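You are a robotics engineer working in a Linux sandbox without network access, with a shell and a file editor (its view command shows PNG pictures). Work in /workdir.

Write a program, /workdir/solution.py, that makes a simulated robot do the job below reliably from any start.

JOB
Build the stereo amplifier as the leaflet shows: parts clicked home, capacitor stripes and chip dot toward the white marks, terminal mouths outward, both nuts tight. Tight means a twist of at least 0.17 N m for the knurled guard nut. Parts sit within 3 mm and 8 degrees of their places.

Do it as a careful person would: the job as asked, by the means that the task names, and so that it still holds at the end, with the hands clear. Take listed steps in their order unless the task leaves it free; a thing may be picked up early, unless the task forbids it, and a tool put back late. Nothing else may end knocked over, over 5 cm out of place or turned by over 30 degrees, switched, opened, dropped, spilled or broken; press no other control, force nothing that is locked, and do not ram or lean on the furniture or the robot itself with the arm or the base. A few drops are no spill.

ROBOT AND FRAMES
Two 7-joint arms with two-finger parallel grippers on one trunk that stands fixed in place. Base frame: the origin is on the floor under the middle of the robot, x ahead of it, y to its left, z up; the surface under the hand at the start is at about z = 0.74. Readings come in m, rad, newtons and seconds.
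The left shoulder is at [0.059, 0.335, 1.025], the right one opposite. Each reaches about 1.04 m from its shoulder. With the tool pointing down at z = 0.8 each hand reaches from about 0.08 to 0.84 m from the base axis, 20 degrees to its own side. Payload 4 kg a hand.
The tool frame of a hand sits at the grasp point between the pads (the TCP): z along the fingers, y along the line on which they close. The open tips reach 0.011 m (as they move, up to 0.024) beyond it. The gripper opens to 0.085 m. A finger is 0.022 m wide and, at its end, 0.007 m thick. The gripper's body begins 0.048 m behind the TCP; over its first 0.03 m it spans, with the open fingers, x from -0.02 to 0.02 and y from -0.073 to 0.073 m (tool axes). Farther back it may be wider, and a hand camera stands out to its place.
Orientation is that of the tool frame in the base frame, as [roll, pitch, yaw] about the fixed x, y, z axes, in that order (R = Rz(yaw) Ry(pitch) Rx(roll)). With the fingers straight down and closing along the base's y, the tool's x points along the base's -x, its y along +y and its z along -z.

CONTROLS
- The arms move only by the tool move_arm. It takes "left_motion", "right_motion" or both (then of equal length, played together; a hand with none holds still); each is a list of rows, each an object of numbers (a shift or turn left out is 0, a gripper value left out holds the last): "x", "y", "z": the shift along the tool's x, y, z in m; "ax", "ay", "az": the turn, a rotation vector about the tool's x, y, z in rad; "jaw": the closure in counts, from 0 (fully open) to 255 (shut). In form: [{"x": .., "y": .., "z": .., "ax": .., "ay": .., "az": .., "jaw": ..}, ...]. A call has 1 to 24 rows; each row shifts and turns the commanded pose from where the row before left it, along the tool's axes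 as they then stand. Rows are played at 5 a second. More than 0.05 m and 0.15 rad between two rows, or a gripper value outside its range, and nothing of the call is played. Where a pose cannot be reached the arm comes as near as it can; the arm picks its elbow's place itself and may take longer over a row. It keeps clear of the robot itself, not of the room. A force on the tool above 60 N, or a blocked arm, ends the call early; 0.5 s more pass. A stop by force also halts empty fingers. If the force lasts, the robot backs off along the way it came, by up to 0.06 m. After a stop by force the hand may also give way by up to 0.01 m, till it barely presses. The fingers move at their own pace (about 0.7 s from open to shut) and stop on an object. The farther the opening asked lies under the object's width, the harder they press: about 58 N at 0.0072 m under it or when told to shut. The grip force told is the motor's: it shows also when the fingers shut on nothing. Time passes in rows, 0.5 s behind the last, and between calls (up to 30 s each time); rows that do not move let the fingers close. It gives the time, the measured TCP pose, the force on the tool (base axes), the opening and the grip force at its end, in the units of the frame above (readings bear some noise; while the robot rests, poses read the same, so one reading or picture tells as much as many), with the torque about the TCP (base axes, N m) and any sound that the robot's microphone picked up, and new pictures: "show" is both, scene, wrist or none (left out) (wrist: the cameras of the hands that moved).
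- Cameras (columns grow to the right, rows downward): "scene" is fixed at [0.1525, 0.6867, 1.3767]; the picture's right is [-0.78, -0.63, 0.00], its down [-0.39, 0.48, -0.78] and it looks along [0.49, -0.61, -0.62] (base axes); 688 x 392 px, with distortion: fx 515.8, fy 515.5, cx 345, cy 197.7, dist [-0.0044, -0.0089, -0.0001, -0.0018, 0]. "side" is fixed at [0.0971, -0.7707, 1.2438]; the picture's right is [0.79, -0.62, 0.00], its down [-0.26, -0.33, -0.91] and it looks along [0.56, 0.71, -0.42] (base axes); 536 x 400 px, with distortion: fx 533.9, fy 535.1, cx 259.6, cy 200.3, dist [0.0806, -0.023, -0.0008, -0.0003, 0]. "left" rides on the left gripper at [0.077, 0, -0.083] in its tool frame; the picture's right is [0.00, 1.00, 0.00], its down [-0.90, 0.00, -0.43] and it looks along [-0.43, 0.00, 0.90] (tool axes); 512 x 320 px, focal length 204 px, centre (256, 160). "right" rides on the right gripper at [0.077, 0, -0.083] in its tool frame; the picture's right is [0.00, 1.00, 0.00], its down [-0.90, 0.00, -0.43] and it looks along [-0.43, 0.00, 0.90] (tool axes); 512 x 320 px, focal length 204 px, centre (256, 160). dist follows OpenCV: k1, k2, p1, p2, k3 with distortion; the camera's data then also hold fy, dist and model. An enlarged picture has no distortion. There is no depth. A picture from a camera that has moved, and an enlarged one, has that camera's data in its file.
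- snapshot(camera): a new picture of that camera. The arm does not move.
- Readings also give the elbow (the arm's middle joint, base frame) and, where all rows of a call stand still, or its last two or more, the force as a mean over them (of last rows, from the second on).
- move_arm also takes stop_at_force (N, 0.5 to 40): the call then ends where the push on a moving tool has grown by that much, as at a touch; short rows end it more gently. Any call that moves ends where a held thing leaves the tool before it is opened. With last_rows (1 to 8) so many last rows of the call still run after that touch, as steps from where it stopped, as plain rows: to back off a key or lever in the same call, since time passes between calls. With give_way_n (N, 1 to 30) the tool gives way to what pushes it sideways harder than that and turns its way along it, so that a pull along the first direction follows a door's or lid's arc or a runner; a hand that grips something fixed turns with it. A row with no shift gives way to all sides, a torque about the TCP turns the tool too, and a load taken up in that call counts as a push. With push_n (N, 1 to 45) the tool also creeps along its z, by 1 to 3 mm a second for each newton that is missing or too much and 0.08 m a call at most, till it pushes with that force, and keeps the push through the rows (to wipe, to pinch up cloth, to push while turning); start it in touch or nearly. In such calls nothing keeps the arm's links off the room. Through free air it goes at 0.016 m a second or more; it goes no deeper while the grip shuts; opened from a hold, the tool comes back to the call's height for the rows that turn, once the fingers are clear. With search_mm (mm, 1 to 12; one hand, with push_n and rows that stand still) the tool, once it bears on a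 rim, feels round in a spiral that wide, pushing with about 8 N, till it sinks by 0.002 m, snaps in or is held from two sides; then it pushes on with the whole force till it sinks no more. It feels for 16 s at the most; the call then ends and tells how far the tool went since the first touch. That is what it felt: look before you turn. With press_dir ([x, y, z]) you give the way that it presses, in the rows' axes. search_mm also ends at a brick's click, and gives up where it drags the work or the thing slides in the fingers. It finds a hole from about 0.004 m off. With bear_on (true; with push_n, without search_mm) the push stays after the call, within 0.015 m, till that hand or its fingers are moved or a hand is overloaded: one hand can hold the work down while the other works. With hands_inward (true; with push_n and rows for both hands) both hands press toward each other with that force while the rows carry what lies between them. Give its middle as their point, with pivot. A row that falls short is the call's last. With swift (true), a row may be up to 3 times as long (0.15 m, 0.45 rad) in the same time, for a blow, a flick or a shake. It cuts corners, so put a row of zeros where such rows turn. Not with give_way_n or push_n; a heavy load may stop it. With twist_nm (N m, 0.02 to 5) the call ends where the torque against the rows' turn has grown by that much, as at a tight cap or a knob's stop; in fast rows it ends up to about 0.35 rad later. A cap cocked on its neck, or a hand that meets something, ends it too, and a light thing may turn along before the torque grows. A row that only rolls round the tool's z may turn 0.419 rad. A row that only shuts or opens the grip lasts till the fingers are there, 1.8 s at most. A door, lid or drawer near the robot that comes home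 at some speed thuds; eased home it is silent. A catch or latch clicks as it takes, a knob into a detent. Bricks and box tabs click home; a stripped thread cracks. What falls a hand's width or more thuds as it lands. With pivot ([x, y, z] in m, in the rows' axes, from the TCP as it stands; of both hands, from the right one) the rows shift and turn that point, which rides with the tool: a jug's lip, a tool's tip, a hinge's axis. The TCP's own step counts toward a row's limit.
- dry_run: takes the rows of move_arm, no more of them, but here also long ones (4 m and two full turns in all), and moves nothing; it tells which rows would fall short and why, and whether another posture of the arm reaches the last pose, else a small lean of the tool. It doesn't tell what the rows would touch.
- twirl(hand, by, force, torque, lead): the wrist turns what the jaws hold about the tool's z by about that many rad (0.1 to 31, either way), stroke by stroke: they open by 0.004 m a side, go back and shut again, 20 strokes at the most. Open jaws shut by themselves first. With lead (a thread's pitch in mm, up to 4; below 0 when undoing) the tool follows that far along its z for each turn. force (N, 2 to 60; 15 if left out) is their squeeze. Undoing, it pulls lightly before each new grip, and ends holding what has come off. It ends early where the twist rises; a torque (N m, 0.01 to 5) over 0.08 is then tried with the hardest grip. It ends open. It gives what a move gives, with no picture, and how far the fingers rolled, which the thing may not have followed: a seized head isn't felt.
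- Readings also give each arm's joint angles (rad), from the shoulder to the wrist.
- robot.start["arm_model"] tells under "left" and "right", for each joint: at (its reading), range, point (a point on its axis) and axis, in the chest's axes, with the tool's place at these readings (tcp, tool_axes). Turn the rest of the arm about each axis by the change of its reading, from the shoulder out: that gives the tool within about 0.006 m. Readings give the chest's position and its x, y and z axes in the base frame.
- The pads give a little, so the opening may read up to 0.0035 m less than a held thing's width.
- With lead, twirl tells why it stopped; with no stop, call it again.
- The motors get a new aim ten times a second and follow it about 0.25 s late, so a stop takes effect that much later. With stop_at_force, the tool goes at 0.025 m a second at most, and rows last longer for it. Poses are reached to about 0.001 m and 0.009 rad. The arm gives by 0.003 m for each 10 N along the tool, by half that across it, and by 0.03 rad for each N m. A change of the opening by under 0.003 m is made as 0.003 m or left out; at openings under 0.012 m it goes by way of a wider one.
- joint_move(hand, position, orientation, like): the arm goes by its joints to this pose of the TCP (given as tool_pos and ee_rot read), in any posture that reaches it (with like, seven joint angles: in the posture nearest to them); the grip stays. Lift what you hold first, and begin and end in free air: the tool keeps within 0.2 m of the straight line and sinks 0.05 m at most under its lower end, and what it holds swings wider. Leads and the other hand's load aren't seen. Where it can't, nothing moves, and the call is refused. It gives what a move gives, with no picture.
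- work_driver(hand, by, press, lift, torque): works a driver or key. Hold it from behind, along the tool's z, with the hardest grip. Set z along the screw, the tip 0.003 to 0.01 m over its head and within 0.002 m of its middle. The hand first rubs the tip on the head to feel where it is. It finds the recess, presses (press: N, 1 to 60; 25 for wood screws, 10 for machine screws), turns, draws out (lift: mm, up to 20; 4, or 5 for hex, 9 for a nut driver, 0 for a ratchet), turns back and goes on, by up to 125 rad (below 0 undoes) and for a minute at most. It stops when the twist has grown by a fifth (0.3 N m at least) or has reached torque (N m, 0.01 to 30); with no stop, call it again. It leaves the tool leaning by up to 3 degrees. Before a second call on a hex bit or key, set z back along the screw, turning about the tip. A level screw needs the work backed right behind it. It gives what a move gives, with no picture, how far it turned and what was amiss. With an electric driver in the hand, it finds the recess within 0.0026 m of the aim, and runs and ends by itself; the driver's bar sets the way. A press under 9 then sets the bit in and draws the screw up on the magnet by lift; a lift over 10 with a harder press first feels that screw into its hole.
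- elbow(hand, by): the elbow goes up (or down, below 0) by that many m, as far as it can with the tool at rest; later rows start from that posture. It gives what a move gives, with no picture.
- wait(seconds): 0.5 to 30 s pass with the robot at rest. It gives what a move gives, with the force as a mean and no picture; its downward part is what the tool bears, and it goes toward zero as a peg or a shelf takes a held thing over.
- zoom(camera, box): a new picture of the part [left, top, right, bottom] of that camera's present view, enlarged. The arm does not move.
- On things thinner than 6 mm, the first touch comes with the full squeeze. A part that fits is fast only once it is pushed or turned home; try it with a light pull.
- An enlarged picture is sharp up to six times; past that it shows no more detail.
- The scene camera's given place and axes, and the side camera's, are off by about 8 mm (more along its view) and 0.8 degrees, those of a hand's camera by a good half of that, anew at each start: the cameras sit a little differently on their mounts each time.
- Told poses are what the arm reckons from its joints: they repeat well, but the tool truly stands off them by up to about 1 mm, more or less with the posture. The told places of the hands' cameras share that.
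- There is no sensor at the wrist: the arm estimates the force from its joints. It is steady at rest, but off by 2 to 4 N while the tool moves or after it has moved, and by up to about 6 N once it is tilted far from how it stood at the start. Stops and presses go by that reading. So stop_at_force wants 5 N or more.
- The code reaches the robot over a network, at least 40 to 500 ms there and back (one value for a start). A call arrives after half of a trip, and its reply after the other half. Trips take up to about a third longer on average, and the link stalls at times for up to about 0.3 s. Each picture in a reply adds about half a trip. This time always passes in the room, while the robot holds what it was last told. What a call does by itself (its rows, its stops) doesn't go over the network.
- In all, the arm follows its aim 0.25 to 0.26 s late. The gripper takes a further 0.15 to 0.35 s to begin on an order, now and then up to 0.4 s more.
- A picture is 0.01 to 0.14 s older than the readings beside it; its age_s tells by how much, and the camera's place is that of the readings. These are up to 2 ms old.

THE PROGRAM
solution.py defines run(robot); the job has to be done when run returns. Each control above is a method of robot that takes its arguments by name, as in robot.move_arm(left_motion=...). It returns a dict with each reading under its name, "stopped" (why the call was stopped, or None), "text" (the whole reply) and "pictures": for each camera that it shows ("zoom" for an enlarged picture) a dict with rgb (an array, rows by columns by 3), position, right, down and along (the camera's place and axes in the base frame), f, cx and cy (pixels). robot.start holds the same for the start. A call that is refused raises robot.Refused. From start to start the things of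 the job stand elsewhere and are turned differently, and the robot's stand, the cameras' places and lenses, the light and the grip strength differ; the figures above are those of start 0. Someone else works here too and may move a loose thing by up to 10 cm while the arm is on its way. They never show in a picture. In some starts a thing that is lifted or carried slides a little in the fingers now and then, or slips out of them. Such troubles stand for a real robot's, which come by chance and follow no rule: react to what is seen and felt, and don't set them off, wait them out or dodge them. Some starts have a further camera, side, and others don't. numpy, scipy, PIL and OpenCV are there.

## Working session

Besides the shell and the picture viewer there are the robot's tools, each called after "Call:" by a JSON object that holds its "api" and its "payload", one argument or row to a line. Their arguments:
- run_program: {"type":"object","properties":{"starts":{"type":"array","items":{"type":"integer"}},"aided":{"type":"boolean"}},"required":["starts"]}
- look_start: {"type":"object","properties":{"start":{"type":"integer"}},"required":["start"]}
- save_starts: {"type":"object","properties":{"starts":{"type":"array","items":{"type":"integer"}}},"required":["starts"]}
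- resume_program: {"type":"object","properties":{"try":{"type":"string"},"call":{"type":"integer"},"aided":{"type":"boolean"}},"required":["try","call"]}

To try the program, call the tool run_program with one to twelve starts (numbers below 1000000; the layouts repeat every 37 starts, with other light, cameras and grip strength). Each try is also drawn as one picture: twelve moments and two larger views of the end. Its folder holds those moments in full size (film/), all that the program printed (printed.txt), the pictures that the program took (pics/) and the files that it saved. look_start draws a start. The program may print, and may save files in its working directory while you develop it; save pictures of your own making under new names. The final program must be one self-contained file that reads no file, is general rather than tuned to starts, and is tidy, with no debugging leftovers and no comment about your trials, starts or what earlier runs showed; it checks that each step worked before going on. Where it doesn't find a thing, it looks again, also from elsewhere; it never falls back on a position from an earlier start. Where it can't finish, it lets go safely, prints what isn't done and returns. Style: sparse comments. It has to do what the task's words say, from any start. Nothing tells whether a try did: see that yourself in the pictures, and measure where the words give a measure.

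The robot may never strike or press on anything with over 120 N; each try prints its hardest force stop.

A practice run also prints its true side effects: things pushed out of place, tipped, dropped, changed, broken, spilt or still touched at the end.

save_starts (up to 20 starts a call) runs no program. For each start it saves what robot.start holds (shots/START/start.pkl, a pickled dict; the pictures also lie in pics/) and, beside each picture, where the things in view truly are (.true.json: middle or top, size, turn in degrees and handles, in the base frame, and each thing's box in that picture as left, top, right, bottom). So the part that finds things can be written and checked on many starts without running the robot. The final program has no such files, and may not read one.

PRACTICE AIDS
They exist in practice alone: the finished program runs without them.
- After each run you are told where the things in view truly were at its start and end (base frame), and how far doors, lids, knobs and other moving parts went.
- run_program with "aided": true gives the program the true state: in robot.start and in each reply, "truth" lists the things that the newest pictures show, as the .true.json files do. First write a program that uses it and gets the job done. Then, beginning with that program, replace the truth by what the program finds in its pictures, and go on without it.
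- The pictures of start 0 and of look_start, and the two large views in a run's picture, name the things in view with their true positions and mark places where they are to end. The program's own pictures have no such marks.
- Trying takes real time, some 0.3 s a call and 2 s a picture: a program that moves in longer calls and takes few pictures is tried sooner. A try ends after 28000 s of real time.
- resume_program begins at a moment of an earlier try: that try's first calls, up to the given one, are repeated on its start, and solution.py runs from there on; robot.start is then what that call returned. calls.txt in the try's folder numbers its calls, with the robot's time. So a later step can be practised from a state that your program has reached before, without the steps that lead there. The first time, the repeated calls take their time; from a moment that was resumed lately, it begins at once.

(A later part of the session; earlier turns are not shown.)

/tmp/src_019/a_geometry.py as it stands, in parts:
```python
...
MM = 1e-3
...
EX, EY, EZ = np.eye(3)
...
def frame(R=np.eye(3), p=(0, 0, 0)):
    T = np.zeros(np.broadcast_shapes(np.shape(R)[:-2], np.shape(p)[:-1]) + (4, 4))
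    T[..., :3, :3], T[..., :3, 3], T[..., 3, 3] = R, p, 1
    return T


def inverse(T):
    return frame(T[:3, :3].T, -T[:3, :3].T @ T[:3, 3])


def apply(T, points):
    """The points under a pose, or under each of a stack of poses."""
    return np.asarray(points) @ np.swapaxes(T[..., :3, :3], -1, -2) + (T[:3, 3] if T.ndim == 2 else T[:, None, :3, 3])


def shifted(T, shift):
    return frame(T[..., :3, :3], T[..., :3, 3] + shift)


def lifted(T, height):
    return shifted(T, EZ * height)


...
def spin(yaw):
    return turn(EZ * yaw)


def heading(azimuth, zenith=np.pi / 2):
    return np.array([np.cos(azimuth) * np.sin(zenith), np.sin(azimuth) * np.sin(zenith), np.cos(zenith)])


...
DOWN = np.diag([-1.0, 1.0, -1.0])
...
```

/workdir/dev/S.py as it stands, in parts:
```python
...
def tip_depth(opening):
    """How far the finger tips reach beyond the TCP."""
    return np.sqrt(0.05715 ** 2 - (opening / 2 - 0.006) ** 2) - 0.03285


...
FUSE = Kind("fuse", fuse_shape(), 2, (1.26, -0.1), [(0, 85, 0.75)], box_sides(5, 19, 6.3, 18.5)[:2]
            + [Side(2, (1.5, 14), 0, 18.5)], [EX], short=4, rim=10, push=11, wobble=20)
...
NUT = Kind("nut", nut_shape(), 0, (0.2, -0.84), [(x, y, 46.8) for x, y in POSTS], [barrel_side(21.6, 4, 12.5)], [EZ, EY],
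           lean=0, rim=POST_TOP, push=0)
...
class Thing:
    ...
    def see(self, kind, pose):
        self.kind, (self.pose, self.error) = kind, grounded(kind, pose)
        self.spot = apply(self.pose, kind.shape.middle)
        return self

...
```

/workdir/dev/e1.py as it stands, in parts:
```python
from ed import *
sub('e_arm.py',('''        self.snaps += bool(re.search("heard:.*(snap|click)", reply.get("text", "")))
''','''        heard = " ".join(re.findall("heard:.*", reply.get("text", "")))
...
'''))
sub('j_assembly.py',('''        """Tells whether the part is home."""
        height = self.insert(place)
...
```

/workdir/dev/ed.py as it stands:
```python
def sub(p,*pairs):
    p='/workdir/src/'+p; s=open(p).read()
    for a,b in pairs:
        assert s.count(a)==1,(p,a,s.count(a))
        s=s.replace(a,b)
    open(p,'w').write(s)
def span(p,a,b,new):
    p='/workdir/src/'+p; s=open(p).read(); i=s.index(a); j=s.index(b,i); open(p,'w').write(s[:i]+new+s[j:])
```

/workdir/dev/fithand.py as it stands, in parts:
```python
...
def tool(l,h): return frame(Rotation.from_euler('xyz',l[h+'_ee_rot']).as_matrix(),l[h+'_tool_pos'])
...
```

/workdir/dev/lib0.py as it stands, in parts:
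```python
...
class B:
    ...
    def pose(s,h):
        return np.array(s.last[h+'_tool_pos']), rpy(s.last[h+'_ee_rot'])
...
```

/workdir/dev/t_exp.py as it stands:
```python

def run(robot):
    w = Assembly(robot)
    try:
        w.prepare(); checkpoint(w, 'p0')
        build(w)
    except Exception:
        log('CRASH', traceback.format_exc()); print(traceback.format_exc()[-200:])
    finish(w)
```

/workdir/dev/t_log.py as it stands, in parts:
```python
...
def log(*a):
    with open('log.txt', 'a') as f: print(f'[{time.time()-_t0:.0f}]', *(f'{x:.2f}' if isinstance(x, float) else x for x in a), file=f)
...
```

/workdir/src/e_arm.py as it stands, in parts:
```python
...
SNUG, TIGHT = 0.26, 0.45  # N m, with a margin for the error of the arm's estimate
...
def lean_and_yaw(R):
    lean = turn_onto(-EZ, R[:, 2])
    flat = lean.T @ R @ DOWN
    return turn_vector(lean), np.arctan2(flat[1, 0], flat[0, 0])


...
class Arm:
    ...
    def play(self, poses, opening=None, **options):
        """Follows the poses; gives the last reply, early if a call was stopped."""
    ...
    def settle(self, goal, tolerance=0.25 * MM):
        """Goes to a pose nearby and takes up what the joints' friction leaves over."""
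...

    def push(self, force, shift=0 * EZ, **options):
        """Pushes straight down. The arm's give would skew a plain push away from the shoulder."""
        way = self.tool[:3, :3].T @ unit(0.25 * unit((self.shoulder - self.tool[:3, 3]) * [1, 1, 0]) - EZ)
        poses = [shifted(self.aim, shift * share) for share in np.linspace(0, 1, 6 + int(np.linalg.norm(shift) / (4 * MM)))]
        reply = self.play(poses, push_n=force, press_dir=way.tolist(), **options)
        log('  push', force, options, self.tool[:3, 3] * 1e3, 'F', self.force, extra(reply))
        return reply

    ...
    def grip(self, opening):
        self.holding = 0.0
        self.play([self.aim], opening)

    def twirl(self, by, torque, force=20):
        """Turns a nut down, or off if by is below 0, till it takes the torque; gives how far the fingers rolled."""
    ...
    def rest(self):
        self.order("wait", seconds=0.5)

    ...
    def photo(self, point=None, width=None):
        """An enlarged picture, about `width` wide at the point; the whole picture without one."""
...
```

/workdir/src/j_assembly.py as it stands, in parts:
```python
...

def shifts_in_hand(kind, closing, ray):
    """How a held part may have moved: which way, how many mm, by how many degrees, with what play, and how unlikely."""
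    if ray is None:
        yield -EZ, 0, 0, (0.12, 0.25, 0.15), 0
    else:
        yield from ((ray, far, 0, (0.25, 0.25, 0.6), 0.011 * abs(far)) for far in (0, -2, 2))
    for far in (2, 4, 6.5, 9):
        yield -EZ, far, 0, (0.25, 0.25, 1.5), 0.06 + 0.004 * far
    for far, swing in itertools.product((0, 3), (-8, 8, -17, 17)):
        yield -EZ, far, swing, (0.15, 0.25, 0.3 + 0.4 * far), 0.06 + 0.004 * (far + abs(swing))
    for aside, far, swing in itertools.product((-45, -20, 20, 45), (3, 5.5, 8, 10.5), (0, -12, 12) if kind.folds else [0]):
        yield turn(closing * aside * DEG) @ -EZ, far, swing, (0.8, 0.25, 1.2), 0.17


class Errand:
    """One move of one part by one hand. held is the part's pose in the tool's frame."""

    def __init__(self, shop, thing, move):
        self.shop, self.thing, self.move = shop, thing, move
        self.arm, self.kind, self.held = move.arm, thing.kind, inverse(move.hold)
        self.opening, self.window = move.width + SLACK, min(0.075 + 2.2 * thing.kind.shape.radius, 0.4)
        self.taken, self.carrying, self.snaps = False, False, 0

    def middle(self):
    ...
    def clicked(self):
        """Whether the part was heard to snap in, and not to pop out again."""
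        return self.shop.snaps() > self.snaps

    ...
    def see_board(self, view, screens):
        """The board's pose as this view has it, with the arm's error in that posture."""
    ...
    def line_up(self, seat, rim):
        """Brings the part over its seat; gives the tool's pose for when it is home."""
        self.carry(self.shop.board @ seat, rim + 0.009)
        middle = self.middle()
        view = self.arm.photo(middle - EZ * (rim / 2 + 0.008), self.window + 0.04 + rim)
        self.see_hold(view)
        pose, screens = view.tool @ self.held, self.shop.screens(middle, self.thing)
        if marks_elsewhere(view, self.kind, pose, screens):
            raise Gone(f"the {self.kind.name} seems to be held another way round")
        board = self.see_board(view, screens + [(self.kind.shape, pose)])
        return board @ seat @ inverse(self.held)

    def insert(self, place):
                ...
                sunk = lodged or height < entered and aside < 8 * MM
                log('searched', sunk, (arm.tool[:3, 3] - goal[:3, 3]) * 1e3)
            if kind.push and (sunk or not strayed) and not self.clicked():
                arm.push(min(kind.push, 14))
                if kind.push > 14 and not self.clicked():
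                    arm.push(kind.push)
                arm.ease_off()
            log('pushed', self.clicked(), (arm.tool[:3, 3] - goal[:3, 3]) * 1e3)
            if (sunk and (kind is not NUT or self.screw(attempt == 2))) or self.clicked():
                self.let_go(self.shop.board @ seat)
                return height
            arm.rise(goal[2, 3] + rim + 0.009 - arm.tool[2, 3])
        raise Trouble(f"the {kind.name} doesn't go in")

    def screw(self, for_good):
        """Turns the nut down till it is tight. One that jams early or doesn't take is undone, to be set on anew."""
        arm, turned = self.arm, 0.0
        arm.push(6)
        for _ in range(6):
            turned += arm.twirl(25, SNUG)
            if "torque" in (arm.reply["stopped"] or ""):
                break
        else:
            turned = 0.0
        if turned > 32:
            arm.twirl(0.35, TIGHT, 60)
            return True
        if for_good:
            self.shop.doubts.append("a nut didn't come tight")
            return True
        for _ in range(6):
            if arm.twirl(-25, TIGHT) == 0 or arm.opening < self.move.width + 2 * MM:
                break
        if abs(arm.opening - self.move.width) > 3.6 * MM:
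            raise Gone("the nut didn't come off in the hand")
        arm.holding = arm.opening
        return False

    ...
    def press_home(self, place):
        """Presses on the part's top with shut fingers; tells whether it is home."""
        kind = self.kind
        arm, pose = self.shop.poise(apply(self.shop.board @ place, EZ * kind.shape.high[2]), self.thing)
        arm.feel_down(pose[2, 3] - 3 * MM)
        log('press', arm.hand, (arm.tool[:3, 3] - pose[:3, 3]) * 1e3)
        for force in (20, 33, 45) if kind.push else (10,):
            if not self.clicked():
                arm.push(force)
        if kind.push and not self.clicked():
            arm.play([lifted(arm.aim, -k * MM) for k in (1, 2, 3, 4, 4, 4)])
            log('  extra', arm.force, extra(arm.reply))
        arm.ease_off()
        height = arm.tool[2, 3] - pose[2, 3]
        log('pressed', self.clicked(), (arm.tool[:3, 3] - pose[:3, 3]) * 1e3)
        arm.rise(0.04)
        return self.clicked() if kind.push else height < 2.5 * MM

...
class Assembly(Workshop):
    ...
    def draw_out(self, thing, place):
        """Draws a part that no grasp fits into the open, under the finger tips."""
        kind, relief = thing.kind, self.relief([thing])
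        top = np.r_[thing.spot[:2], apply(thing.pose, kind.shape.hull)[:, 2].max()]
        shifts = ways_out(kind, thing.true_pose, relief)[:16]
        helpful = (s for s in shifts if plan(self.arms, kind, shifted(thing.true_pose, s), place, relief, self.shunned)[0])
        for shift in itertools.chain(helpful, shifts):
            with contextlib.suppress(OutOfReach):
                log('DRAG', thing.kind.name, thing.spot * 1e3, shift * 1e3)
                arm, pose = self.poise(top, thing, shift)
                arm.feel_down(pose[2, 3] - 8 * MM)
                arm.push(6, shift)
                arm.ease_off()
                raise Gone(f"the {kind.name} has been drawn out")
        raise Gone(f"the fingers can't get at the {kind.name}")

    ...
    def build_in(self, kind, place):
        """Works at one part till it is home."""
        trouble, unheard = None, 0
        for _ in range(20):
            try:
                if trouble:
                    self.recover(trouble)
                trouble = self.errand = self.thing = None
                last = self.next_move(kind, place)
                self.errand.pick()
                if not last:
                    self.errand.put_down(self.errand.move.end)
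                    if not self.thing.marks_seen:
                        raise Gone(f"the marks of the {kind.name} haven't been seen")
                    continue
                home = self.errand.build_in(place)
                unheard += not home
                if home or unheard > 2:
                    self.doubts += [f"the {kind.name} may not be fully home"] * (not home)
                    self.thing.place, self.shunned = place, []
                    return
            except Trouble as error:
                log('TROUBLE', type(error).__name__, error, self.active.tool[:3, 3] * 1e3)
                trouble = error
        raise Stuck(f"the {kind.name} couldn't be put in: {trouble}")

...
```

```bash
cd /workdir/dev; cp -r ../src /workdir/src_027; cat > q.py <<'EOF'
from ed import *
span('j_assembly.py','    def screw(self','        if turned > 32:','''    def face_post(self, seat):
        """Lets go of the nut on its post; gives the place for the TCP from which the pads cover it squarely."""
        shop, arm = self.shop, self.arm
        middle, board = self.middle(), self.board
        screens = shop.screens(middle, self.thing) + [(NUT.shape, arm.tool @ self.held)]
        arm.grip(self.opening + 4 * MM)
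        arm.rest()
        with contextlib.suppress(Shifted):
            board = self.see_board(arm.photo(middle - EZ * 0.02, self.window + 0.06), screens)
        self.thing.see(NUT, board @ lifted(seat, 4 * MM))
        return apply(board @ seat, EZ * (5.5 * MM + tip_depth(self.move.width)))

    def screw(self, seat, for_good):
        """Turns the nut down till it is tight. One that jams early or doesn't take is undone, to be set on anew."""
        arm, spot, turned = self.arm, self.face_post(seat), 0.0
        log('face', (spot - arm.tool[:3, 3]) * 1e3)
        for _ in range(6):
            if arm.opening < self.opening:
                arm.grip(self.opening + 2 * MM)
            arm.settle(frame(spin(lean_and_yaw(arm.aim[:3, :3])[1]) @ DOWN, spot), 0.5 * MM)
            if not turned:
                arm.grip(self.move.width - 9 * MM)
                arm.push(6)
            turned += arm.twirl(25, SNUG)
            if "torque" in (arm.reply["stopped"] or ""):
                break
        else:
            turned = 0.0
''')
sub('j_assembly.py',('self.screw(attempt == 2)','self.screw(seat, attempt == 2)'),
 ('''        board = self.see_board(view, screens + [(self.kind.shape, pose)])
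        return board @ seat @ inverse(self.held)''','''        self.board = self.see_board(view, screens + [(self.kind.shape, pose)])
        return self.board @ seat @ inverse(self.held)'''),
 ('''self.taken, self.carrying, self.snaps = False, False, 0''','''self.taken, self.carrying, self.snaps, self.board = False, False, 0, shop.board'''),
 ('''held is the part's pose in the tool's frame."""''','''held is the part's pose in the tool's frame, board the board's as the hand saw it."""'''),
 ('''        for force in (20, 33, 45) if kind.push else (10,):
            if not self.clicked():
                arm.push(force)
''','''        for force in (20, 33) if kind.push else (10,):
            if not self.clicked():
                arm.push(force)
        if kind is FUSE and not self.clicked() and arm.tool[2, 3] > pose[2, 3] + 2.5 * MM:
            arm.push(24, WIGGLE)
        if kind.push and not self.clicked():
            arm.push(45)
'''),
 ('arm.push(6, shift)','arm.push(6, np.linspace(0 * EZ, shift, 20))'),
 ('unheard > 2','unheard > 3'),
 ('for _ in range(20):\n            try','for _ in range(26):\n            try'),
 ('''def shifts_in_hand(''','''# Works a leaning part off the rim of its holder.
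WIGGLE = [heading(k * np.pi / 4) * min(k / 2, 3.2, 23 - k) * MM for k in range(24)]


def shifts_in_hand('''))
sub('e_arm.py',('''    def push(self, force, shift=0 * EZ, **options):
        """Pushes straight down. The arm's give would skew a plain push away from the shoulder."""''','''    def push(self, force, shifts=(0 * EZ,) * 6, **options):
        """Pushes straight down along a way. The arm's give would skew a plain push away from the shoulder."""'''),
('''        poses = [shifted(self.aim, shift * share) for share in np.linspace(0, 1, 6 + int(np.linalg.norm(shift) / (4 * MM)))]
        reply = self.play(poses, push_n''','''        reply = self.play([shifted(self.aim, shift) for shift in shifts], push_n'''))
EOF
python3 q.py; grep -n "def heading" -A5 ../src/a_geometry.py; grep -n "def see\b\|def see(" -A14 ../src/*.py | head -30; python3 build.py t_log.py t_exp.py; python3 lint.py
```

```text
83:def heading(azimuth, zenith=np.pi / 2):
84-    return np.array([np.cos(azimuth) * np.sin(zenith), np.sin(azimuth) * np.sin(zenith), np.cos(zenith)])
85-
86-
87-def directions(count):
88-    k = np.arange(count) + 0.5
../src/d_bench.py:93:    def see(self, kind, pose):
../src/d_bench.py-94-        self.kind, (self.pose, self.error) = kind, grounded(kind, pose)
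../src/d_bench.py-95-        self.spot = apply(self.pose, kind.shape.middle)
../src/d_bench.py-96-        return self
../src/d_bench.py-97-
../src/d_bench.py-98-    @property
../src/d_bench.py-99-    def true_pose(self):
../src/d_bench.py-100-        """The pose without the error that the arm makes in the height of the bench."""
../src/d_bench.py-101-        return shifted(self.pose, -EZ * self.error)
../src/d_bench.py-102-
../src/d_bench.py-103-    def add_to(self, relief):
../src/d_bench.py-104-        if self.kind:
../src/d_bench.py-105-            relief.add(self.kind.shape, self.true_pose)
../src/d_bench.py-106-        else:
../src/d_bench.py-107-            relief.cover(np.c_[self.outline, np.full(len(self.outline), self.spot[2] + 0.04)])
unused globals ['_calls', 'restore', 'run']
unused methods []
unused attrs []
long lines [946, 1587, 1612, 1664, 1737, 1780, 1836, 2006, 2041, 2068, 2107, 2215, 2325, 2425, 2426, 2431, 2433, 2436, 2441, 2442] lines 2464
```

```bash
cd /workdir/dev; cat > q.py <<'EOF'
from ed import *
sub('j_assembly.py',('''                arm.grip(self.move.width - 9 * MM)
                arm.push(6)
''','''                arm.grip(self.move.width - 9 * MM)
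                self.held = inverse(arm.tool) @ self.thing.pose
                arm.push(6)
'''))
EOF
python3 q.py; grep -n "def grounded" -A14 ../src/*.py; python3 build.py t_log.py t_exp.py; python3 lint.py; cat stats.py | head -40
```

```text
../src/d_bench.py:72:def grounded(kind, pose):
../src/d_bench.py-73-    """A measured pose, made level where it nearly is, and by how much it then floats over the table or the mat."""
../src/d_bench.py-74-    up = max(FACES, key=lambda face: face @ pose[2, :3])
../src/d_bench.py-75-    if not kind.folds and abs(pose[2, 2]) < 0.5:
../src/d_bench.py-76-        up = unit(pose[2, :3] * [1, 1, 0])
../src/d_bench.py-77-    if angle(up, pose[2, :3]) < 3.5 * DEG:
../src/d_bench.py-78-        R = turn_onto(pose[:3, :3] @ up, EZ) @ pose[:3, :3]
../src/d_bench.py-79-        pose = frame(R, apply(pose, kind.shape.middle) - R @ kind.shape.middle)
../src/d_bench.py-80-    lowest = apply(pose, kind.shape.hull)[:, 2].min()
../src/d_bench.py-81-    float_by = min((lowest - level - 0.15 * MM for level in (TABLE, MAT)), key=abs)
../src/d_bench.py-82-    return pose, float_by * (abs(float_by) < 3.5 * MM)
../src/d_bench.py-83-
../src/d_bench.py-84-
../src/d_bench.py-85-class Thing:
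../src/d_bench.py-86-    """Something on the bench. kind and pose are None till it is recognised; place is set once it is built in."""
unused globals ['_calls', 'restore', 'run']
unused methods []
unused attrs []
long lines [946, 1587, 1612, 1664, 1737, 1780, 1836, 2006, 2041, 2068, 2107, 2216, 2326, 2426, 2427, 2432, 2434, 2437, 2442, 2443] lines 2465
import re,sys,glob,collections
for d in sorted(sum([glob.glob(f'/workdir/runs/{r}_start*') for r in sys.argv[1:]],[])):
    out=[];cur=None
    for l in open(d+'/log.txt'):
        l=re.sub(r'^\[\d+\] ','',l)
        m=re.match(r'== PLAN (.*?) (left|right) (-?\d+) (-?\d+) ([\d.]+) (True|False)',l)
        if m: cur=[m[1].split()[0][:4]+('' if m[6]=='True' else '~')+f'({m[3]},{m[4]})']; out.append(cur)
        elif cur is None: continue
        elif l.startswith('ground'): cur.append('g'+l.split()[1][:4])
        elif l.startswith('searched'): cur.append('S' if 'True' in l else 'S!')
        elif l.startswith('pressed'): cur.append('P' if 'True' in l else 'P!')
        elif l.startswith('TROUBLE'): cur.append('T!')
    print(d[-7:],' '.join(c[0]+','.join(c[1:]) for c in out if len(c)>1))
```

Call:
{"api": "run_program", "payload": {
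  "starts": [80,82,117,118,119,83,84,85,86,87,88,90]
}}

```text
start 80: the program ran to its end; ended at 2243 s after 1266 calls; force stops 0; side effects: none; picture: runs/028_start80/film.png
truly, at the start (base frame, m): amplifier chassis middle [0.621, 0.1, 0.787], turned -90.0 degrees; spacer sleeve middle [0.606, -0.124, 0.769], turned -54.0 degrees; spacer sleeve middle [0.507, -0.015, 0.761], turned -33.0 degrees; heat sink middle [0.473, 0.519, 0.751], turned 173.0 degrees; guard plate middle [0.756, 0.1, 0.762], turned -90.0 degrees; amplifier chip middle [0.617, 0.35, 0.754], turned -130.0 degrees; relay middle [0.922, 0.378, 0.748], turned 155.0 degrees; blade fuse middle [0.528, 0.318, 0.751], turned -6.0 degrees; smoothing capacitor middle [0.507, 0.253, 0.751], turned 0.0 degrees; output choke middle [0.683, 0.343, 0.755], turned 164.0 degrees; terminal block middle [0.664, -0.088, 0.755], turned -169.0 degrees; small tone knob middle [0.487, 0.045, 0.748], turned -42.0 degrees; knurled guard nut middle [0.652, -0.278, 0.75], turned -66.0 degrees; smoothing capacitor middle [0.674, 0.393, 0.759], turned -112.0 degrees; output choke middle [0.608, 0.518, 0.747], turned 11.0 degrees; terminal block middle [0.702, -0.326, 0.747], turned -54.0 degrees
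truly, at the end (base frame, m): amplifier chassis middle [0.62, 0.1, 0.787], turned -90.0 degrees; spacer sleeve middle [0.668, -0.043, 0.789], turned -34.0 degrees; spacer sleeve middle [0.668, 0.151, 0.789], turned 113.0 degrees; heat sink middle [0.668, 0.054, 0.794], turned 90.0 degrees; guard plate middle [0.668, 0.053, 0.812], turned -90.0 degrees; amplifier chip middle [0.668, 0.054, 0.777], turned -90.0 degrees; relay middle [0.62, 0.055, 0.778], turned 90.0 degrees; blade fuse middle [0.62, 0.139, 0.778], turned 90.0 degrees; smoothing capacitor middle [0.668, 0.115, 0.787], turned -89.0 degrees; output choke middle [0.62, 0.097, 0.777], turned 90.0 degrees; terminal block middle [0.62, -0.035, 0.779], turned -90.0 degrees; small tone knob middle [0.57, 0.129, 0.783], turned 115.0 degrees; knurled guard nut middle [0.668, -0.043, 0.821], turned 85.0 degrees; smoothing capacitor middle [0.668, -0.007, 0.787], turned -90.0 degrees; output choke middle [0.62, 0.013, 0.777], turned 0.0 degrees; terminal block middle [0.57, -0.035, 0.779], turned -90.0 degrees
doubts []

start 82: the program ran to its end; ended at 1999 s after 1245 calls; force stops 0; side effects: none; picture: runs/028_start82/film.png
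truly, at the start (base frame, m): amplifier chassis middle [0.571, 0.05, 0.787], turned -90.0 degrees; spacer sleeve middle [0.546, -0.356, 0.761], turned -56.0 degrees; spacer sleeve middle [0.39, -0.288, 0.761], turned -36.0 degrees; heat sink middle [0.74, 0.445, 0.751], turned -19.0 degrees; guard plate middle [0.706, 0.05, 0.762], turned -90.0 degrees; amplifier chip middle [0.583, 0.392, 0.754], turned 24.0 degrees; relay middle [0.576, 0.295, 0.756], turned -30.0 degrees; blade fuse middle [0.66, 0.382, 0.751], turned -131.0 degrees; smoothing capacitor middle [0.66, 0.3, 0.759], turned 144.0 degrees; output choke middle [0.508, 0.464, 0.747], turned -160.0 degrees; terminal block middle [0.7, -0.097, 0.755], turned 43.0 degrees; small tone knob middle [0.484, -0.234, 0.756], turned 144.0 degrees; knurled guard nut middle [0.536, -0.177, 0.754], turned 13.0 degrees; smoothing capacitor middle [0.654, 0.459, 0.751], turned 110.0 degrees; output choke middle [0.419, 0.276, 0.747], turned 83.0 degrees; terminal block middle [0.753, -0.094, 0.751], turned 0.0 degrees
truly, at the end (base frame, m): amplifier chassis middle [0.57, 0.05, 0.787], turned -90.0 degrees; spacer sleeve middle [0.619, 0.1, 0.789], turned 96.0 degrees; spacer sleeve middle [0.618, -0.094, 0.789], turned -38.0 degrees; heat sink middle [0.618, 0.003, 0.794], turned -91.0 degrees; guard plate middle [0.617, 0.003, 0.812], turned -90.0 degrees; amplifier chip middle [0.618, 0.004, 0.777], turned -90.0 degrees; relay middle [0.57, 0.005, 0.778], turned 89.0 degrees; blade fuse middle [0.571, 0.089, 0.778], turned 90.0 degrees; smoothing capacitor middle [0.618, 0.065, 0.787], turned -90.0 degrees; output choke middle [0.57, -0.037, 0.777], turned 90.0 degrees; terminal block middle [0.569, -0.085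, 0.779], turned -90.0 degrees; small tone knob middle [0.521, 0.079, 0.783], turned 165.0 degrees; knurled guard nut middle [0.617, -0.093, 0.821], turned 65.0 degrees; smoothing capacitor middle [0.618, -0.057, 0.787], turned -91.0 degrees; output choke middle [0.57, 0.047, 0.777], turned 180.0 degrees; terminal block middle [0.519, -0.085, 0.779], turned -91.0 degrees
doubts []

start 117: the program ran to its end; ended at 2005 s after 1222 calls; force stops 0; side effects: none; picture: runs/028_start117/film.png
truly, at the start (base frame, m): amplifier chassis middle [0.621, 0.1, 0.787], turned -90.0 degrees; spacer sleeve middle [0.606, -0.124, 0.769], turned -54.0 degrees; spacer sleeve middle [0.507, -0.015, 0.761], turned -33.0 degrees; heat sink middle [0.473, 0.518, 0.751], turned 173.0 degrees; guard plate middle [0.756, 0.1, 0.762], turned -90.0 degrees; amplifier chip middle [0.617, 0.35, 0.754], turned -130.0 degrees; relay middle [0.922, 0.378, 0.748], turned 155.0 degrees; blade fuse middle [0.528, 0.318, 0.751], turned -6.0 degrees; smoothing capacitor middle [0.507, 0.253, 0.751], turned 0.0 degrees; output choke middle [0.683, 0.343, 0.755], turned 164.0 degrees; terminal block middle [0.664, -0.088, 0.755], turned -169.0 degrees; small tone knob middle [0.487, 0.045, 0.748], turned -42.0 degrees; knurled guard nut middle [0.652, -0.278, 0.75], turned -66.0 degrees; smoothing capacitor middle [0.674, 0.393, 0.759], turned -112.0 degrees; output choke middle [0.608, 0.517, 0.747], turned 11.0 degrees; terminal block middle [0.702, -0.326, 0.747], turned -54.0 degrees
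truly, at the end (base frame, m): amplifier chassis middle [0.621, 0.1, 0.787], turned -90.0 degrees; spacer sleeve middle [0.668, -0.043, 0.789], turned 63.0 degrees; spacer sleeve middle [0.669, 0.151, 0.789], turned -25.0 degrees; heat sink middle [0.669, 0.054, 0.794], turned 90.0 degrees; guard plate middle [0.67, 0.053, 0.812], turned -90.0 degrees; amplifier chip middle [0.669, 0.054, 0.777], turned -90.0 degrees; relay middle [0.621, 0.055, 0.778], turned 90.0 degrees; blade fuse middle [0.621, 0.139, 0.778], turned 89.0 degrees; smoothing capacitor middle [0.669, 0.115, 0.787], turned -90.0 degrees; output choke middle [0.621, 0.097, 0.777], turned -180.0 degrees; terminal block middle [0.621, -0.035, 0.779], turned -90.0 degrees; small tone knob middle [0.571, 0.129, 0.783], turned 151.0 degrees; knurled guard nut middle [0.669, -0.043, 0.821], turned -125.0 degrees; smoothing capacitor middle [0.669, -0.007, 0.787], turned -91.0 degrees; output choke middle [0.621, 0.013, 0.777], turned 0.0 degrees; terminal block middle [0.571, -0.035, 0.779], turned -89.0 degrees
doubts []

start 118: the program ran to its end; ended at 1902 s after 1045 calls; force stops 0; side effects: none; picture: runs/028_start118/film.png
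truly, at the start (base frame, m): amplifier chassis middle [0.621, 0.1, 0.787], turned -90.0 degrees; spacer sleeve middle [0.456, -0.061, 0.761], turned -29.0 degrees; spacer sleeve middle [0.49, 0.06, 0.761], turned 166.0 degrees; heat sink middle [0.479, 0.452, 0.751], turned -111.0 degrees; guard plate middle [0.756, 0.1, 0.762], turned -90.0 degrees; amplifier chip middle [0.79, 0.313, 0.754], turned 147.0 degrees; relay middle [0.865, 0.355, 0.748], turned -143.0 degrees; blade fuse middle [0.474, 0.165, 0.743], turned 56.0 degrees; smoothing capacitor middle [0.75, 0.359, 0.759], turned 97.0 degrees; output choke middle [0.83, 0.421, 0.747], turned 59.0 degrees; terminal block middle [0.639, -0.346, 0.747], turned -111.0 degrees; small tone knob middle [0.521, -0.281, 0.748], turned -17.0 degrees; knurled guard nut middle [0.574, -0.326, 0.746], turned 24.0 degrees; smoothing capacitor middle [0.732, 0.55, 0.751], turned -105.0 degrees; output choke middle [0.627, 0.292, 0.755], turned -167.0 degrees; terminal block middle [0.866, -0.148, 0.747], turned 153.0 degrees
truly, at the end (base frame, m): amplifier chassis middle [0.621, 0.1, 0.787], turned -90.0 degrees; spacer sleeve middle [0.669, -0.043, 0.789], turned -34.0 degrees; spacer sleeve middle [0.67, 0.151, 0.789], turned -20.0 degrees; heat sink middle [0.67, 0.054, 0.794], turned 90.0 degrees; guard plate middle [0.67, 0.053, 0.812], turned -90.0 degrees; amplifier chip middle [0.669, 0.054, 0.777], turned -90.0 degrees; relay middle [0.621, 0.055, 0.778], turned -90.0 degrees; blade fuse middle [0.621, 0.14, 0.778], turned 90.0 degrees; smoothing capacitor middle [0.669, 0.115, 0.787], turned -90.0 degrees; output choke middle [0.621, 0.013, 0.777], turned 0.0 degrees; terminal block middle [0.571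, -0.035, 0.779], turned -89.0 degrees; small tone knob middle [0.571, 0.079, 0.783], turned 148.0 degrees; knurled guard nut middle [0.669, -0.043, 0.821], turned 114.0 degrees; smoothing capacitor middle [0.669, -0.007, 0.787], turned -88.0 degrees; output choke middle [0.621, 0.097, 0.777], turned -180.0 degrees; terminal block middle [0.621, -0.035, 0.779], turned -91.0 degrees
doubts []

start 119: the program ran to its end; ended at 3217 s after 1879 calls; force stops 1, the hardest at 60 N; side effects: none; picture: runs/028_start119/film.png
truly, at the start (base frame, m): amplifier chassis middle [0.571, 0.05, 0.787], turned -90.0 degrees; spacer sleeve middle [0.546, -0.356, 0.761], turned -56.0 degrees; spacer sleeve middle [0.39, -0.288, 0.761], turned -36.0 degrees; heat sink middle [0.74, 0.444, 0.751], turned -19.0 degrees; guard plate middle [0.706, 0.05, 0.762], turned -90.0 degrees; amplifier chip middle [0.583, 0.392, 0.754], turned 24.0 degrees; relay middle [0.576, 0.295, 0.756], turned -30.0 degrees; blade fuse middle [0.66, 0.382, 0.751], turned -131.0 degrees; smoothing capacitor middle [0.66, 0.3, 0.759], turned 144.0 degrees; output choke middle [0.508, 0.464, 0.747], turned -160.0 degrees; terminal block middle [0.7, -0.097, 0.755], turned 43.0 degrees; small tone knob middle [0.484, -0.234, 0.756], turned 144.0 degrees; knurled guard nut middle [0.536, -0.177, 0.754], turned 13.0 degrees; smoothing capacitor middle [0.654, 0.458, 0.751], turned 110.0 degrees; output choke middle [0.419, 0.276, 0.747], turned 83.0 degrees; terminal block middle [0.753, -0.094, 0.751], turned 0.0 degrees
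truly, at the end (base frame, m): amplifier chassis middle [0.57, 0.054, 0.787], turned -88.0 degrees; spacer sleeve middle [0.616, 0.108, 0.789], turned 33.0 degrees; spacer sleeve middle [0.623, -0.086, 0.789], turned -5.0 degrees; heat sink middle [0.62, 0.01, 0.794], turned -88.0 degrees; guard plate middle [0.62, 0.01, 0.812], turned -88.0 degrees; amplifier chip middle [0.619, 0.01, 0.777], turned -88.0 degrees; relay middle [0.571, 0.009, 0.778], turned 92.0 degrees; blade fuse middle [0.568, 0.093, 0.778], turned 92.0 degrees; smoothing capacitor middle [0.617, 0.071, 0.787], turned -87.0 degrees; output choke middle [0.573, -0.033, 0.777], turned -88.0 degrees; terminal block middle [0.575, -0.08, 0.779], turned -88.0 degrees; small tone knob middle [0.519, 0.081, 0.783], turned -169.0 degrees; knurled guard nut middle [0.623, -0.087, 0.821], turned 100.0 degrees; smoothing capacitor middle [0.622, -0.051, 0.787], turned -88.0 degrees; output choke middle [0.57, 0.051, 0.777], turned 92.0 degrees; terminal block middle [0.525, -0.082, 0.779], turned -87.0 degrees
doubts []

start 83: the program ran to its end; ended at 2171 s after 1260 calls; force stops 0; side effects: none; picture: runs/028_start83/film.png
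truly, at the start (base frame, m): amplifier chassis middle [0.571, 0.1, 0.787], turned -90.0 degrees; spacer sleeve middle [0.696, -0.033, 0.769], turned 7.0 degrees; spacer sleeve middle [0.641, -0.094, 0.769], turned -168.0 degrees; heat sink middle [0.525, 0.493, 0.756], turned -103.0 degrees; guard plate middle [0.706, 0.1, 0.762], turned -90.0 degrees; amplifier chip middle [0.587, 0.528, 0.746], turned -128.0 degrees; relay middle [0.765, 0.357, 0.749], turned 152.0 degrees; blade fuse middle [0.525, 0.392, 0.751], turned -20.0 degrees; smoothing capacitor middle [0.64, 0.423, 0.759], turned -158.0 degrees; output choke middle [0.429, 0.059, 0.747], turned -43.0 degrees; terminal block middle [0.731, -0.038, 0.755], turned -33.0 degrees; small tone knob middle [0.656, -0.301, 0.748], turned 41.0 degrees; knurled guard nut middle [0.7, -0.186, 0.754], turned 28.0 degrees; smoothing capacitor middle [0.757, 0.27, 0.754], turned -23.0 degrees; output choke middle [0.81, 0.388, 0.747], turned -141.0 degrees; terminal block middle [0.574, -0.13, 0.755], turned 177.0 degrees
truly, at the end (base frame, m): amplifier chassis middle [0.571, 0.101, 0.787], turned -90.0 degrees; spacer sleeve middle [0.619, 0.152, 0.789], turned -9.0 degrees; spacer sleeve middle [0.619, -0.042, 0.789], turned -50.0 degrees; heat sink middle [0.619, 0.054, 0.794], turned 90.0 degrees; guard plate middle [0.619, 0.054, 0.812], turned -90.0 degrees; amplifier chip middle [0.619, 0.055, 0.777], turned -90.0 degrees; relay middle [0.571, 0.056, 0.778], turned 90.0 degrees; blade fuse middle [0.571, 0.14, 0.778], turned 90.0 degrees; smoothing capacitor middle [0.619, -0.006, 0.787], turned -89.0 degrees; output choke middle [0.571, 0.098, 0.777], turned -180.0 degrees; terminal block middle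 [0.571, -0.034, 0.779], turned -90.0 degrees; small tone knob middle [0.521, 0.08, 0.783], turned 175.0 degrees; knurled guard nut middle [0.619, -0.042, 0.821], turned 128.0 degrees; smoothing capacitor middle [0.619, 0.116, 0.787], turned -90.0 degrees; output choke middle [0.571, 0.014, 0.777], turned -180.0 degrees; terminal block middle [0.521, -0.034, 0.779], turned -90.0 degrees
doubts []

start 84: the program ran to its end; ended at 2818 s after 1348 calls; force stops 0; side effects: none; picture: runs/028_start84/film.png
truly, at the start (base frame, m): amplifier chassis middle [0.571, 0.05, 0.787], turned -90.0 degrees; spacer sleeve middle [0.7, -0.107, 0.769], turned -92.0 degrees; spacer sleeve middle [0.64, -0.297, 0.769], turned -34.0 degrees; heat sink middle [0.834, 0.308, 0.751], turned 145.0 degrees; guard plate middle [0.706, 0.05, 0.762], turned -90.0 degrees; amplifier chip middle [0.569, 0.364, 0.754], turned -134.0 degrees; relay middle [0.515, 0.378, 0.756], turned 101.0 degrees; blade fuse middle [0.764, 0.097, 0.743], turned -87.0 degrees; smoothing capacitor middle [0.804, 0.381, 0.751], turned 74.0 degrees; output choke middle [0.614, 0.475, 0.747], turned -82.0 degrees; terminal block middle [0.677, -0.336, 0.747], turned -100.0 degrees; small tone knob middle [0.738, -0.3, 0.756], turned 24.0 degrees; knurled guard nut middle [0.713, -0.38, 0.746], turned 165.0 degrees; smoothing capacitor middle [0.731, 0.402, 0.759], turned 68.0 degrees; output choke middle [0.406, 0.353, 0.747], turned 109.0 degrees; terminal block middle [0.556, -0.139, 0.755], turned 149.0 degrees
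truly, at the end (base frame, m): amplifier chassis middle [0.569, 0.05, 0.787], turned -91.0 degrees; spacer sleeve middle [0.618, 0.1, 0.789], turned -41.0 degrees; spacer sleeve middle [0.615, -0.094, 0.789], turned 153.0 degrees; heat sink middle [0.617, 0.003, 0.794], turned 89.0 degrees; guard plate middle [0.617, 0.003, 0.812], turned -91.0 degrees; amplifier chip middle [0.617, 0.003, 0.776], turned -91.0 degrees; relay middle [0.568, 0.005, 0.778], turned -91.0 degrees; blade fuse middle [0.57, 0.088, 0.778], turned 89.0 degrees; smoothing capacitor middle [0.616, -0.058, 0.787], turned -91.0 degrees; output choke middle [0.568, -0.037, 0.777], turned 180.0 degrees; terminal block middle [0.517, -0.085, 0.779], turned -91.0 degrees; small tone knob middle [0.519, 0.029, 0.783], turned 20.0 degrees; knurled guard nut middle [0.615, -0.094, 0.821], turned 169.0 degrees; smoothing capacitor middle [0.617, 0.064, 0.787], turned -90.0 degrees; output choke middle [0.569, 0.047, 0.777], turned 89.0 degrees; terminal block middle [0.567, -0.085, 0.779], turned -91.0 degrees
doubts []

start 85: the program ran to its end; ended at 2042 s after 1134 calls; force stops 0; side effects: none; picture: runs/028_start85/film.png
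truly, at the start (base frame, m): amplifier chassis middle [0.571, 0.15, 0.787], turned -90.0 degrees; spacer sleeve middle [0.449, 0.109, 0.761], turned 163.0 degrees; spacer sleeve middle [0.801, -0.18, 0.761], turned -148.0 degrees; heat sink middle [0.707, 0.372, 0.759], turned -122.0 degrees; guard plate middle [0.706, 0.15, 0.762], turned -90.0 degrees; amplifier chip middle [0.324, 0.313, 0.746], turned 39.0 degrees; relay middle [0.621, 0.473, 0.756], turned -31.0 degrees; blade fuse middle [0.473, 0.516, 0.749], turned -125.0 degrees; smoothing capacitor middle [0.535, 0.56, 0.751], turned 0.0 degrees; output choke middle [0.421, 0.209, 0.747], turned -153.0 degrees; terminal block middle [0.384, -0.153, 0.747], turned 159.0 degrees; small tone knob middle [0.786, -0.142, 0.748], turned -22.0 degrees; knurled guard nut middle [0.555, -0.052, 0.754], turned 134.0 degrees; smoothing capacitor middle [0.656, 0.57, 0.751], turned 47.0 degrees; output choke middle [0.825, 0.515, 0.747], turned -35.0 degrees; terminal block middle [0.796, -0.275, 0.747], turned -134.0 degrees
truly, at the end (base frame, m): amplifier chassis middle [0.57, 0.15, 0.787], turned -90.0 degrees; spacer sleeve middle [0.618, 0.201, 0.789], turned -87.0 degrees; spacer sleeve middle [0.618, 0.006, 0.789], turned -106.0 degrees; heat sink middle [0.618, 0.104, 0.794], turned -90.0 degrees; guard plate middle [0.619, 0.104, 0.812], turned 90.0 degrees; amplifier chip middle [0.618, 0.104, 0.776], turned -90.0 degrees; relay middle [0.57, 0.105, 0.778], turned 90.0 degrees; blade fuse middle [0.57, 0.189, 0.778], turned 90.0 degrees; smoothing capacitor middle [0.618, 0.165, 0.787], turned -90.0 degrees; output choke middle [0.57, 0.147, 0.777], turned -90.0 degrees; terminal block middle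 [0.57, 0.015, 0.779], turned -90.0 degrees; small tone knob middle [0.52, 0.179, 0.783], turned 42.0 degrees; knurled guard nut middle [0.619, 0.201, 0.821], turned -78.0 degrees; smoothing capacitor middle [0.618, 0.043, 0.787], turned -90.0 degrees; output choke middle [0.57, 0.063, 0.777], turned 179.0 degrees; terminal block middle [0.52, 0.015, 0.779], turned -90.0 degrees
doubts []

start 86: the program ran to its end; ended at 2130 s after 1249 calls; force stops 0; side effects: none; picture: runs/028_start86/film.png
truly, at the start (base frame, m): amplifier chassis middle [0.571, 0.15, 0.787], turned -90.0 degrees; spacer sleeve middle [0.559, -0.105, 0.769], turned -116.0 degrees; spacer sleeve middle [0.637, -0.128, 0.769], turned 64.0 degrees; heat sink middle [0.738, 0.485, 0.759], turned -42.0 degrees; guard plate middle [0.706, 0.15, 0.762], turned -90.0 degrees; amplifier chip middle [0.775, 0.567, 0.746], turned 35.0 degrees; relay middle [0.421, 0.348, 0.748], turned 61.0 degrees; blade fuse middle [0.678, 0.39, 0.751], turned 10.0 degrees; smoothing capacitor middle [0.702, 0.329, 0.759], turned -83.0 degrees; output choke middle [0.662, 0.558, 0.747], turned -37.0 degrees; terminal block middle [0.58, -0.043, 0.755], turned -31.0 degrees; small tone knob middle [0.792, -0.143, 0.748], turned 35.0 degrees; knurled guard nut middle [0.86, -0.119, 0.746], turned -145.0 degrees; smoothing capacitor middle [0.508, 0.535, 0.751], turned -16.0 degrees; output choke middle [0.604, 0.607, 0.747], turned 172.0 degrees; terminal block middle [0.69, -0.148, 0.755], turned 28.0 degrees
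truly, at the end (base frame, m): amplifier chassis middle [0.571, 0.15, 0.787], turned -90.0 degrees; spacer sleeve middle [0.619, 0.201, 0.789], turned 4.0 degrees; spacer sleeve middle [0.62, 0.007, 0.789], turned 174.0 degrees; heat sink middle [0.619, 0.105, 0.794], turned -90.0 degrees; guard plate middle [0.619, 0.104, 0.812], turned -90.0 degrees; amplifier chip middle [0.619, 0.104, 0.776], turned -90.0 degrees; relay middle [0.571, 0.105, 0.778], turned -90.0 degrees; blade fuse middle [0.571, 0.189, 0.779], turned 90.0 degrees; smoothing capacitor middle [0.619, 0.165, 0.787], turned -90.0 degrees; output choke middle [0.571, 0.147, 0.777], turned 90.0 degrees; terminal block middle [0.572, 0.015, 0.779], turned -90.0 degrees; small tone knob middle [0.521, 0.129, 0.783], turned 135.0 degrees; knurled guard nut middle [0.62, 0.007, 0.821], turned -5.0 degrees; smoothing capacitor middle [0.619, 0.043, 0.787], turned -90.0 degrees; output choke middle [0.571, 0.063, 0.777], turned 0.0 degrees; terminal block middle [0.522, 0.015, 0.779], turned -90.0 degrees
doubts []

start 87: the program ran to its end; ended at 3762 s after 2132 calls; force stops 0; side effects: none; picture: runs/028_start87/film.png
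truly, at the start (base frame, m): amplifier chassis middle [0.571, 0.0, 0.787], turned -90.0 degrees; spacer sleeve middle [0.527, -0.363, 0.769], turned -131.0 degrees; spacer sleeve middle [0.739, -0.323, 0.769], turned -153.0 degrees; heat sink middle [0.76, 0.344, 0.755], turned 87.0 degrees; guard plate middle [0.706, 0.0, 0.762], turned -90.0 degrees; amplifier chip middle [0.611, 0.212, 0.754], turned -99.0 degrees; relay middle [0.441, 0.442, 0.748], turned 149.0 degrees; blade fuse middle [0.386, 0.413, 0.743], turned 164.0 degrees; smoothing capacitor middle [0.529, 0.264, 0.759], turned 90.0 degrees; output choke middle [0.593, 0.431, 0.747], turned -48.0 degrees; terminal block middle [0.49, -0.294, 0.755], turned -176.0 degrees; small tone knob middle [0.564, -0.416, 0.748], turned -124.0 degrees; knurled guard nut middle [0.79, -0.291, 0.746], turned -148.0 degrees; smoothing capacitor middle [0.57, 0.337, 0.759], turned 36.0 degrees; output choke middle [0.731, 0.236, 0.755], turned 72.0 degrees; terminal block middle [0.732, -0.142, 0.755], turned 109.0 degrees
truly, at the end (base frame, m): amplifier chassis middle [0.571, 0.0, 0.787], turned -90.0 degrees; spacer sleeve middle [0.619, -0.143, 0.789], turned -147.0 degrees; spacer sleeve middle [0.619, 0.05, 0.789], turned -78.0 degrees; heat sink middle [0.619, -0.046, 0.794], turned 90.0 degrees; guard plate middle [0.619, -0.046, 0.812], turned -90.0 degrees; amplifier chip middle [0.619, -0.046, 0.777], turned -90.0 degrees; relay middle [0.571, -0.045, 0.778], turned -90.0 degrees; blade fuse middle [0.571, 0.039, 0.778], turned 89.0 degrees; smoothing capacitor middle [0.619, 0.015, 0.787], turned -90.0 degrees; output choke middle [0.571, -0.087, 0.777], turned 90.0 degrees; terminal block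 middle [0.521, -0.135, 0.779], turned -90.0 degrees; small tone knob middle [0.564, -0.416, 0.748], turned -124.0 degrees; knurled guard nut middle [0.623, -0.105, 0.821], turned -168.0 degrees; smoothing capacitor middle [0.619, -0.107, 0.787], turned -91.0 degrees; output choke middle [0.571, -0.003, 0.777], turned 0.0 degrees; terminal block middle [0.571, -0.135, 0.779], turned -90.0 degrees
, line 2365, in build_in
    last = self.next_move(kind, place)
  File "solution.py", line 2319, in next_move
    raise Stuck(f"no {kind.name} is to be found")
<run_path>.Stuck: no nut is to be found

doubts []

start 88: the program ran to its end; ended at 2297 s after 1296 calls; force stops 0; side effects: none; picture: runs/028_start88/film.png
truly, at the start (base frame, m): amplifier chassis middle [0.621, 0.1, 0.787], turned -90.0 degrees; spacer sleeve middle [0.848, -0.203, 0.761], turned -118.0 degrees; spacer sleeve middle [0.781, -0.31, 0.761], turned -134.0 degrees; heat sink middle [0.648, 0.361, 0.759], turned -17.0 degrees; guard plate middle [0.756, 0.1, 0.762], turned -90.0 degrees; amplifier chip middle [0.791, 0.407, 0.754], turned 0.0 degrees; relay middle [0.712, 0.307, 0.756], turned 10.0 degrees; blade fuse middle [0.579, 0.318, 0.751], turned 47.0 degrees; smoothing capacitor middle [0.766, 0.29, 0.759], turned 143.0 degrees; output choke middle [0.732, 0.423, 0.755], turned -162.0 degrees; terminal block middle [0.526, -0.171, 0.755], turned -177.0 degrees; small tone knob middle [0.768, -0.184, 0.756], turned -51.0 degrees; knurled guard nut middle [0.667, -0.281, 0.75], turned 2.0 degrees; smoothing capacitor middle [0.521, 0.516, 0.751], turned -15.0 degrees; output choke middle [0.651, 0.538, 0.747], turned 110.0 degrees; terminal block middle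 [0.625, -0.13, 0.755], turned 117.0 degrees
truly, at the end (base frame, m): amplifier chassis middle [0.621, 0.099, 0.787], turned -90.0 degrees; spacer sleeve middle [0.669, 0.15, 0.789], turned -89.0 degrees; spacer sleeve middle [0.669, -0.044, 0.789], turned -152.0 degrees; heat sink middle [0.669, 0.053, 0.794], turned 90.0 degrees; guard plate middle [0.669, 0.053, 0.812], turned -90.0 degrees; amplifier chip middle [0.669, 0.053, 0.777], turned -90.0 degrees; relay middle [0.621, 0.054, 0.778], turned 90.0 degrees; blade fuse middle [0.621, 0.138, 0.778], turned 91.0 degrees; smoothing capacitor middle [0.669, 0.114, 0.787], turned -90.0 degrees; output choke middle [0.621, 0.096, 0.777], turned 0.0 degrees; terminal block middle [0.571, -0.035, 0.779], turned -92.0 degrees; small tone knob middle [0.571, 0.079, 0.783], turned 34.0 degrees; knurled guard nut middle [0.669, -0.044, 0.821], turned -145.0 degrees; smoothing capacitor middle [0.669, -0.008, 0.787], turned -91.0 degrees; output choke middle [0.621, 0.012, 0.777], turned 90.0 degrees; terminal block middle [0.621, -0.036, 0.779], turned -90.0 degrees
doubts []

start 90: the program ran to its end; ended at 1876 s after 1113 calls; force stops 0; side effects: none; picture: runs/028_start90/film.png
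truly, at the start (base frame, m): amplifier chassis middle [0.571, 0.05, 0.787], turned -90.0 degrees; spacer sleeve middle [0.878, -0.317, 0.761], turned 89.0 degrees; spacer sleeve middle [0.613, -0.253, 0.769], turned 63.0 degrees; heat sink middle [0.677, 0.267, 0.759], turned -61.0 degrees; guard plate middle [0.706, 0.05, 0.762], turned -90.0 degrees; amplifier chip middle [0.46, -0.012, 0.746], turned -67.0 degrees; relay middle [0.431, 0.396, 0.748], turned 27.0 degrees; blade fuse middle [0.315, 0.215, 0.743], turned -66.0 degrees; smoothing capacitor middle [0.583, 0.327, 0.759], turned -26.0 degrees; output choke middle [0.435, 0.462, 0.747], turned 84.0 degrees; terminal block middle [0.728, -0.271, 0.755], turned 22.0 degrees; small tone knob middle [0.543, -0.412, 0.748], turned -53.0 degrees; knurled guard nut middle [0.407, -0.137, 0.746], turned -149.0 degrees; smoothing capacitor middle [0.458, 0.288, 0.753], turned -168.0 degrees; output choke middle [0.62, 0.245, 0.755], turned -80.0 degrees; terminal block middle [0.506, -0.149, 0.755], turned -61.0 degrees
truly, at the end (base frame, m): amplifier chassis middle [0.572, 0.05, 0.787], turned -90.0 degrees; spacer sleeve middle [0.62, -0.093, 0.789], turned -148.0 degrees; spacer sleeve middle [0.619, 0.1, 0.789], turned -160.0 degrees; heat sink middle [0.62, 0.004, 0.794], turned 90.0 degrees; guard plate middle [0.62, 0.004, 0.812], turned -90.0 degrees; amplifier chip middle [0.62, 0.004, 0.777], turned -90.0 degrees; relay middle [0.572, 0.005, 0.778], turned 90.0 degrees; blade fuse middle [0.571, 0.088, 0.778], turned 90.0 degrees; smoothing capacitor middle [0.62, -0.057, 0.787], turned -90.0 degrees; output choke middle [0.572, -0.037, 0.777], turned -90.0 degrees; terminal block middle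 [0.522, -0.085, 0.779], turned -90.0 degrees; small tone knob middle [0.522, 0.029, 0.783], turned -13.0 degrees; knurled guard nut middle [0.62, -0.093, 0.821], turned -60.0 degrees; smoothing capacitor middle [0.62, 0.065, 0.787], turned -90.0 degrees; output choke middle [0.572, 0.047, 0.777], turned 90.0 degrees; terminal block middle [0.572, -0.085, 0.779], turned -90.0 degrees
doubts []
```

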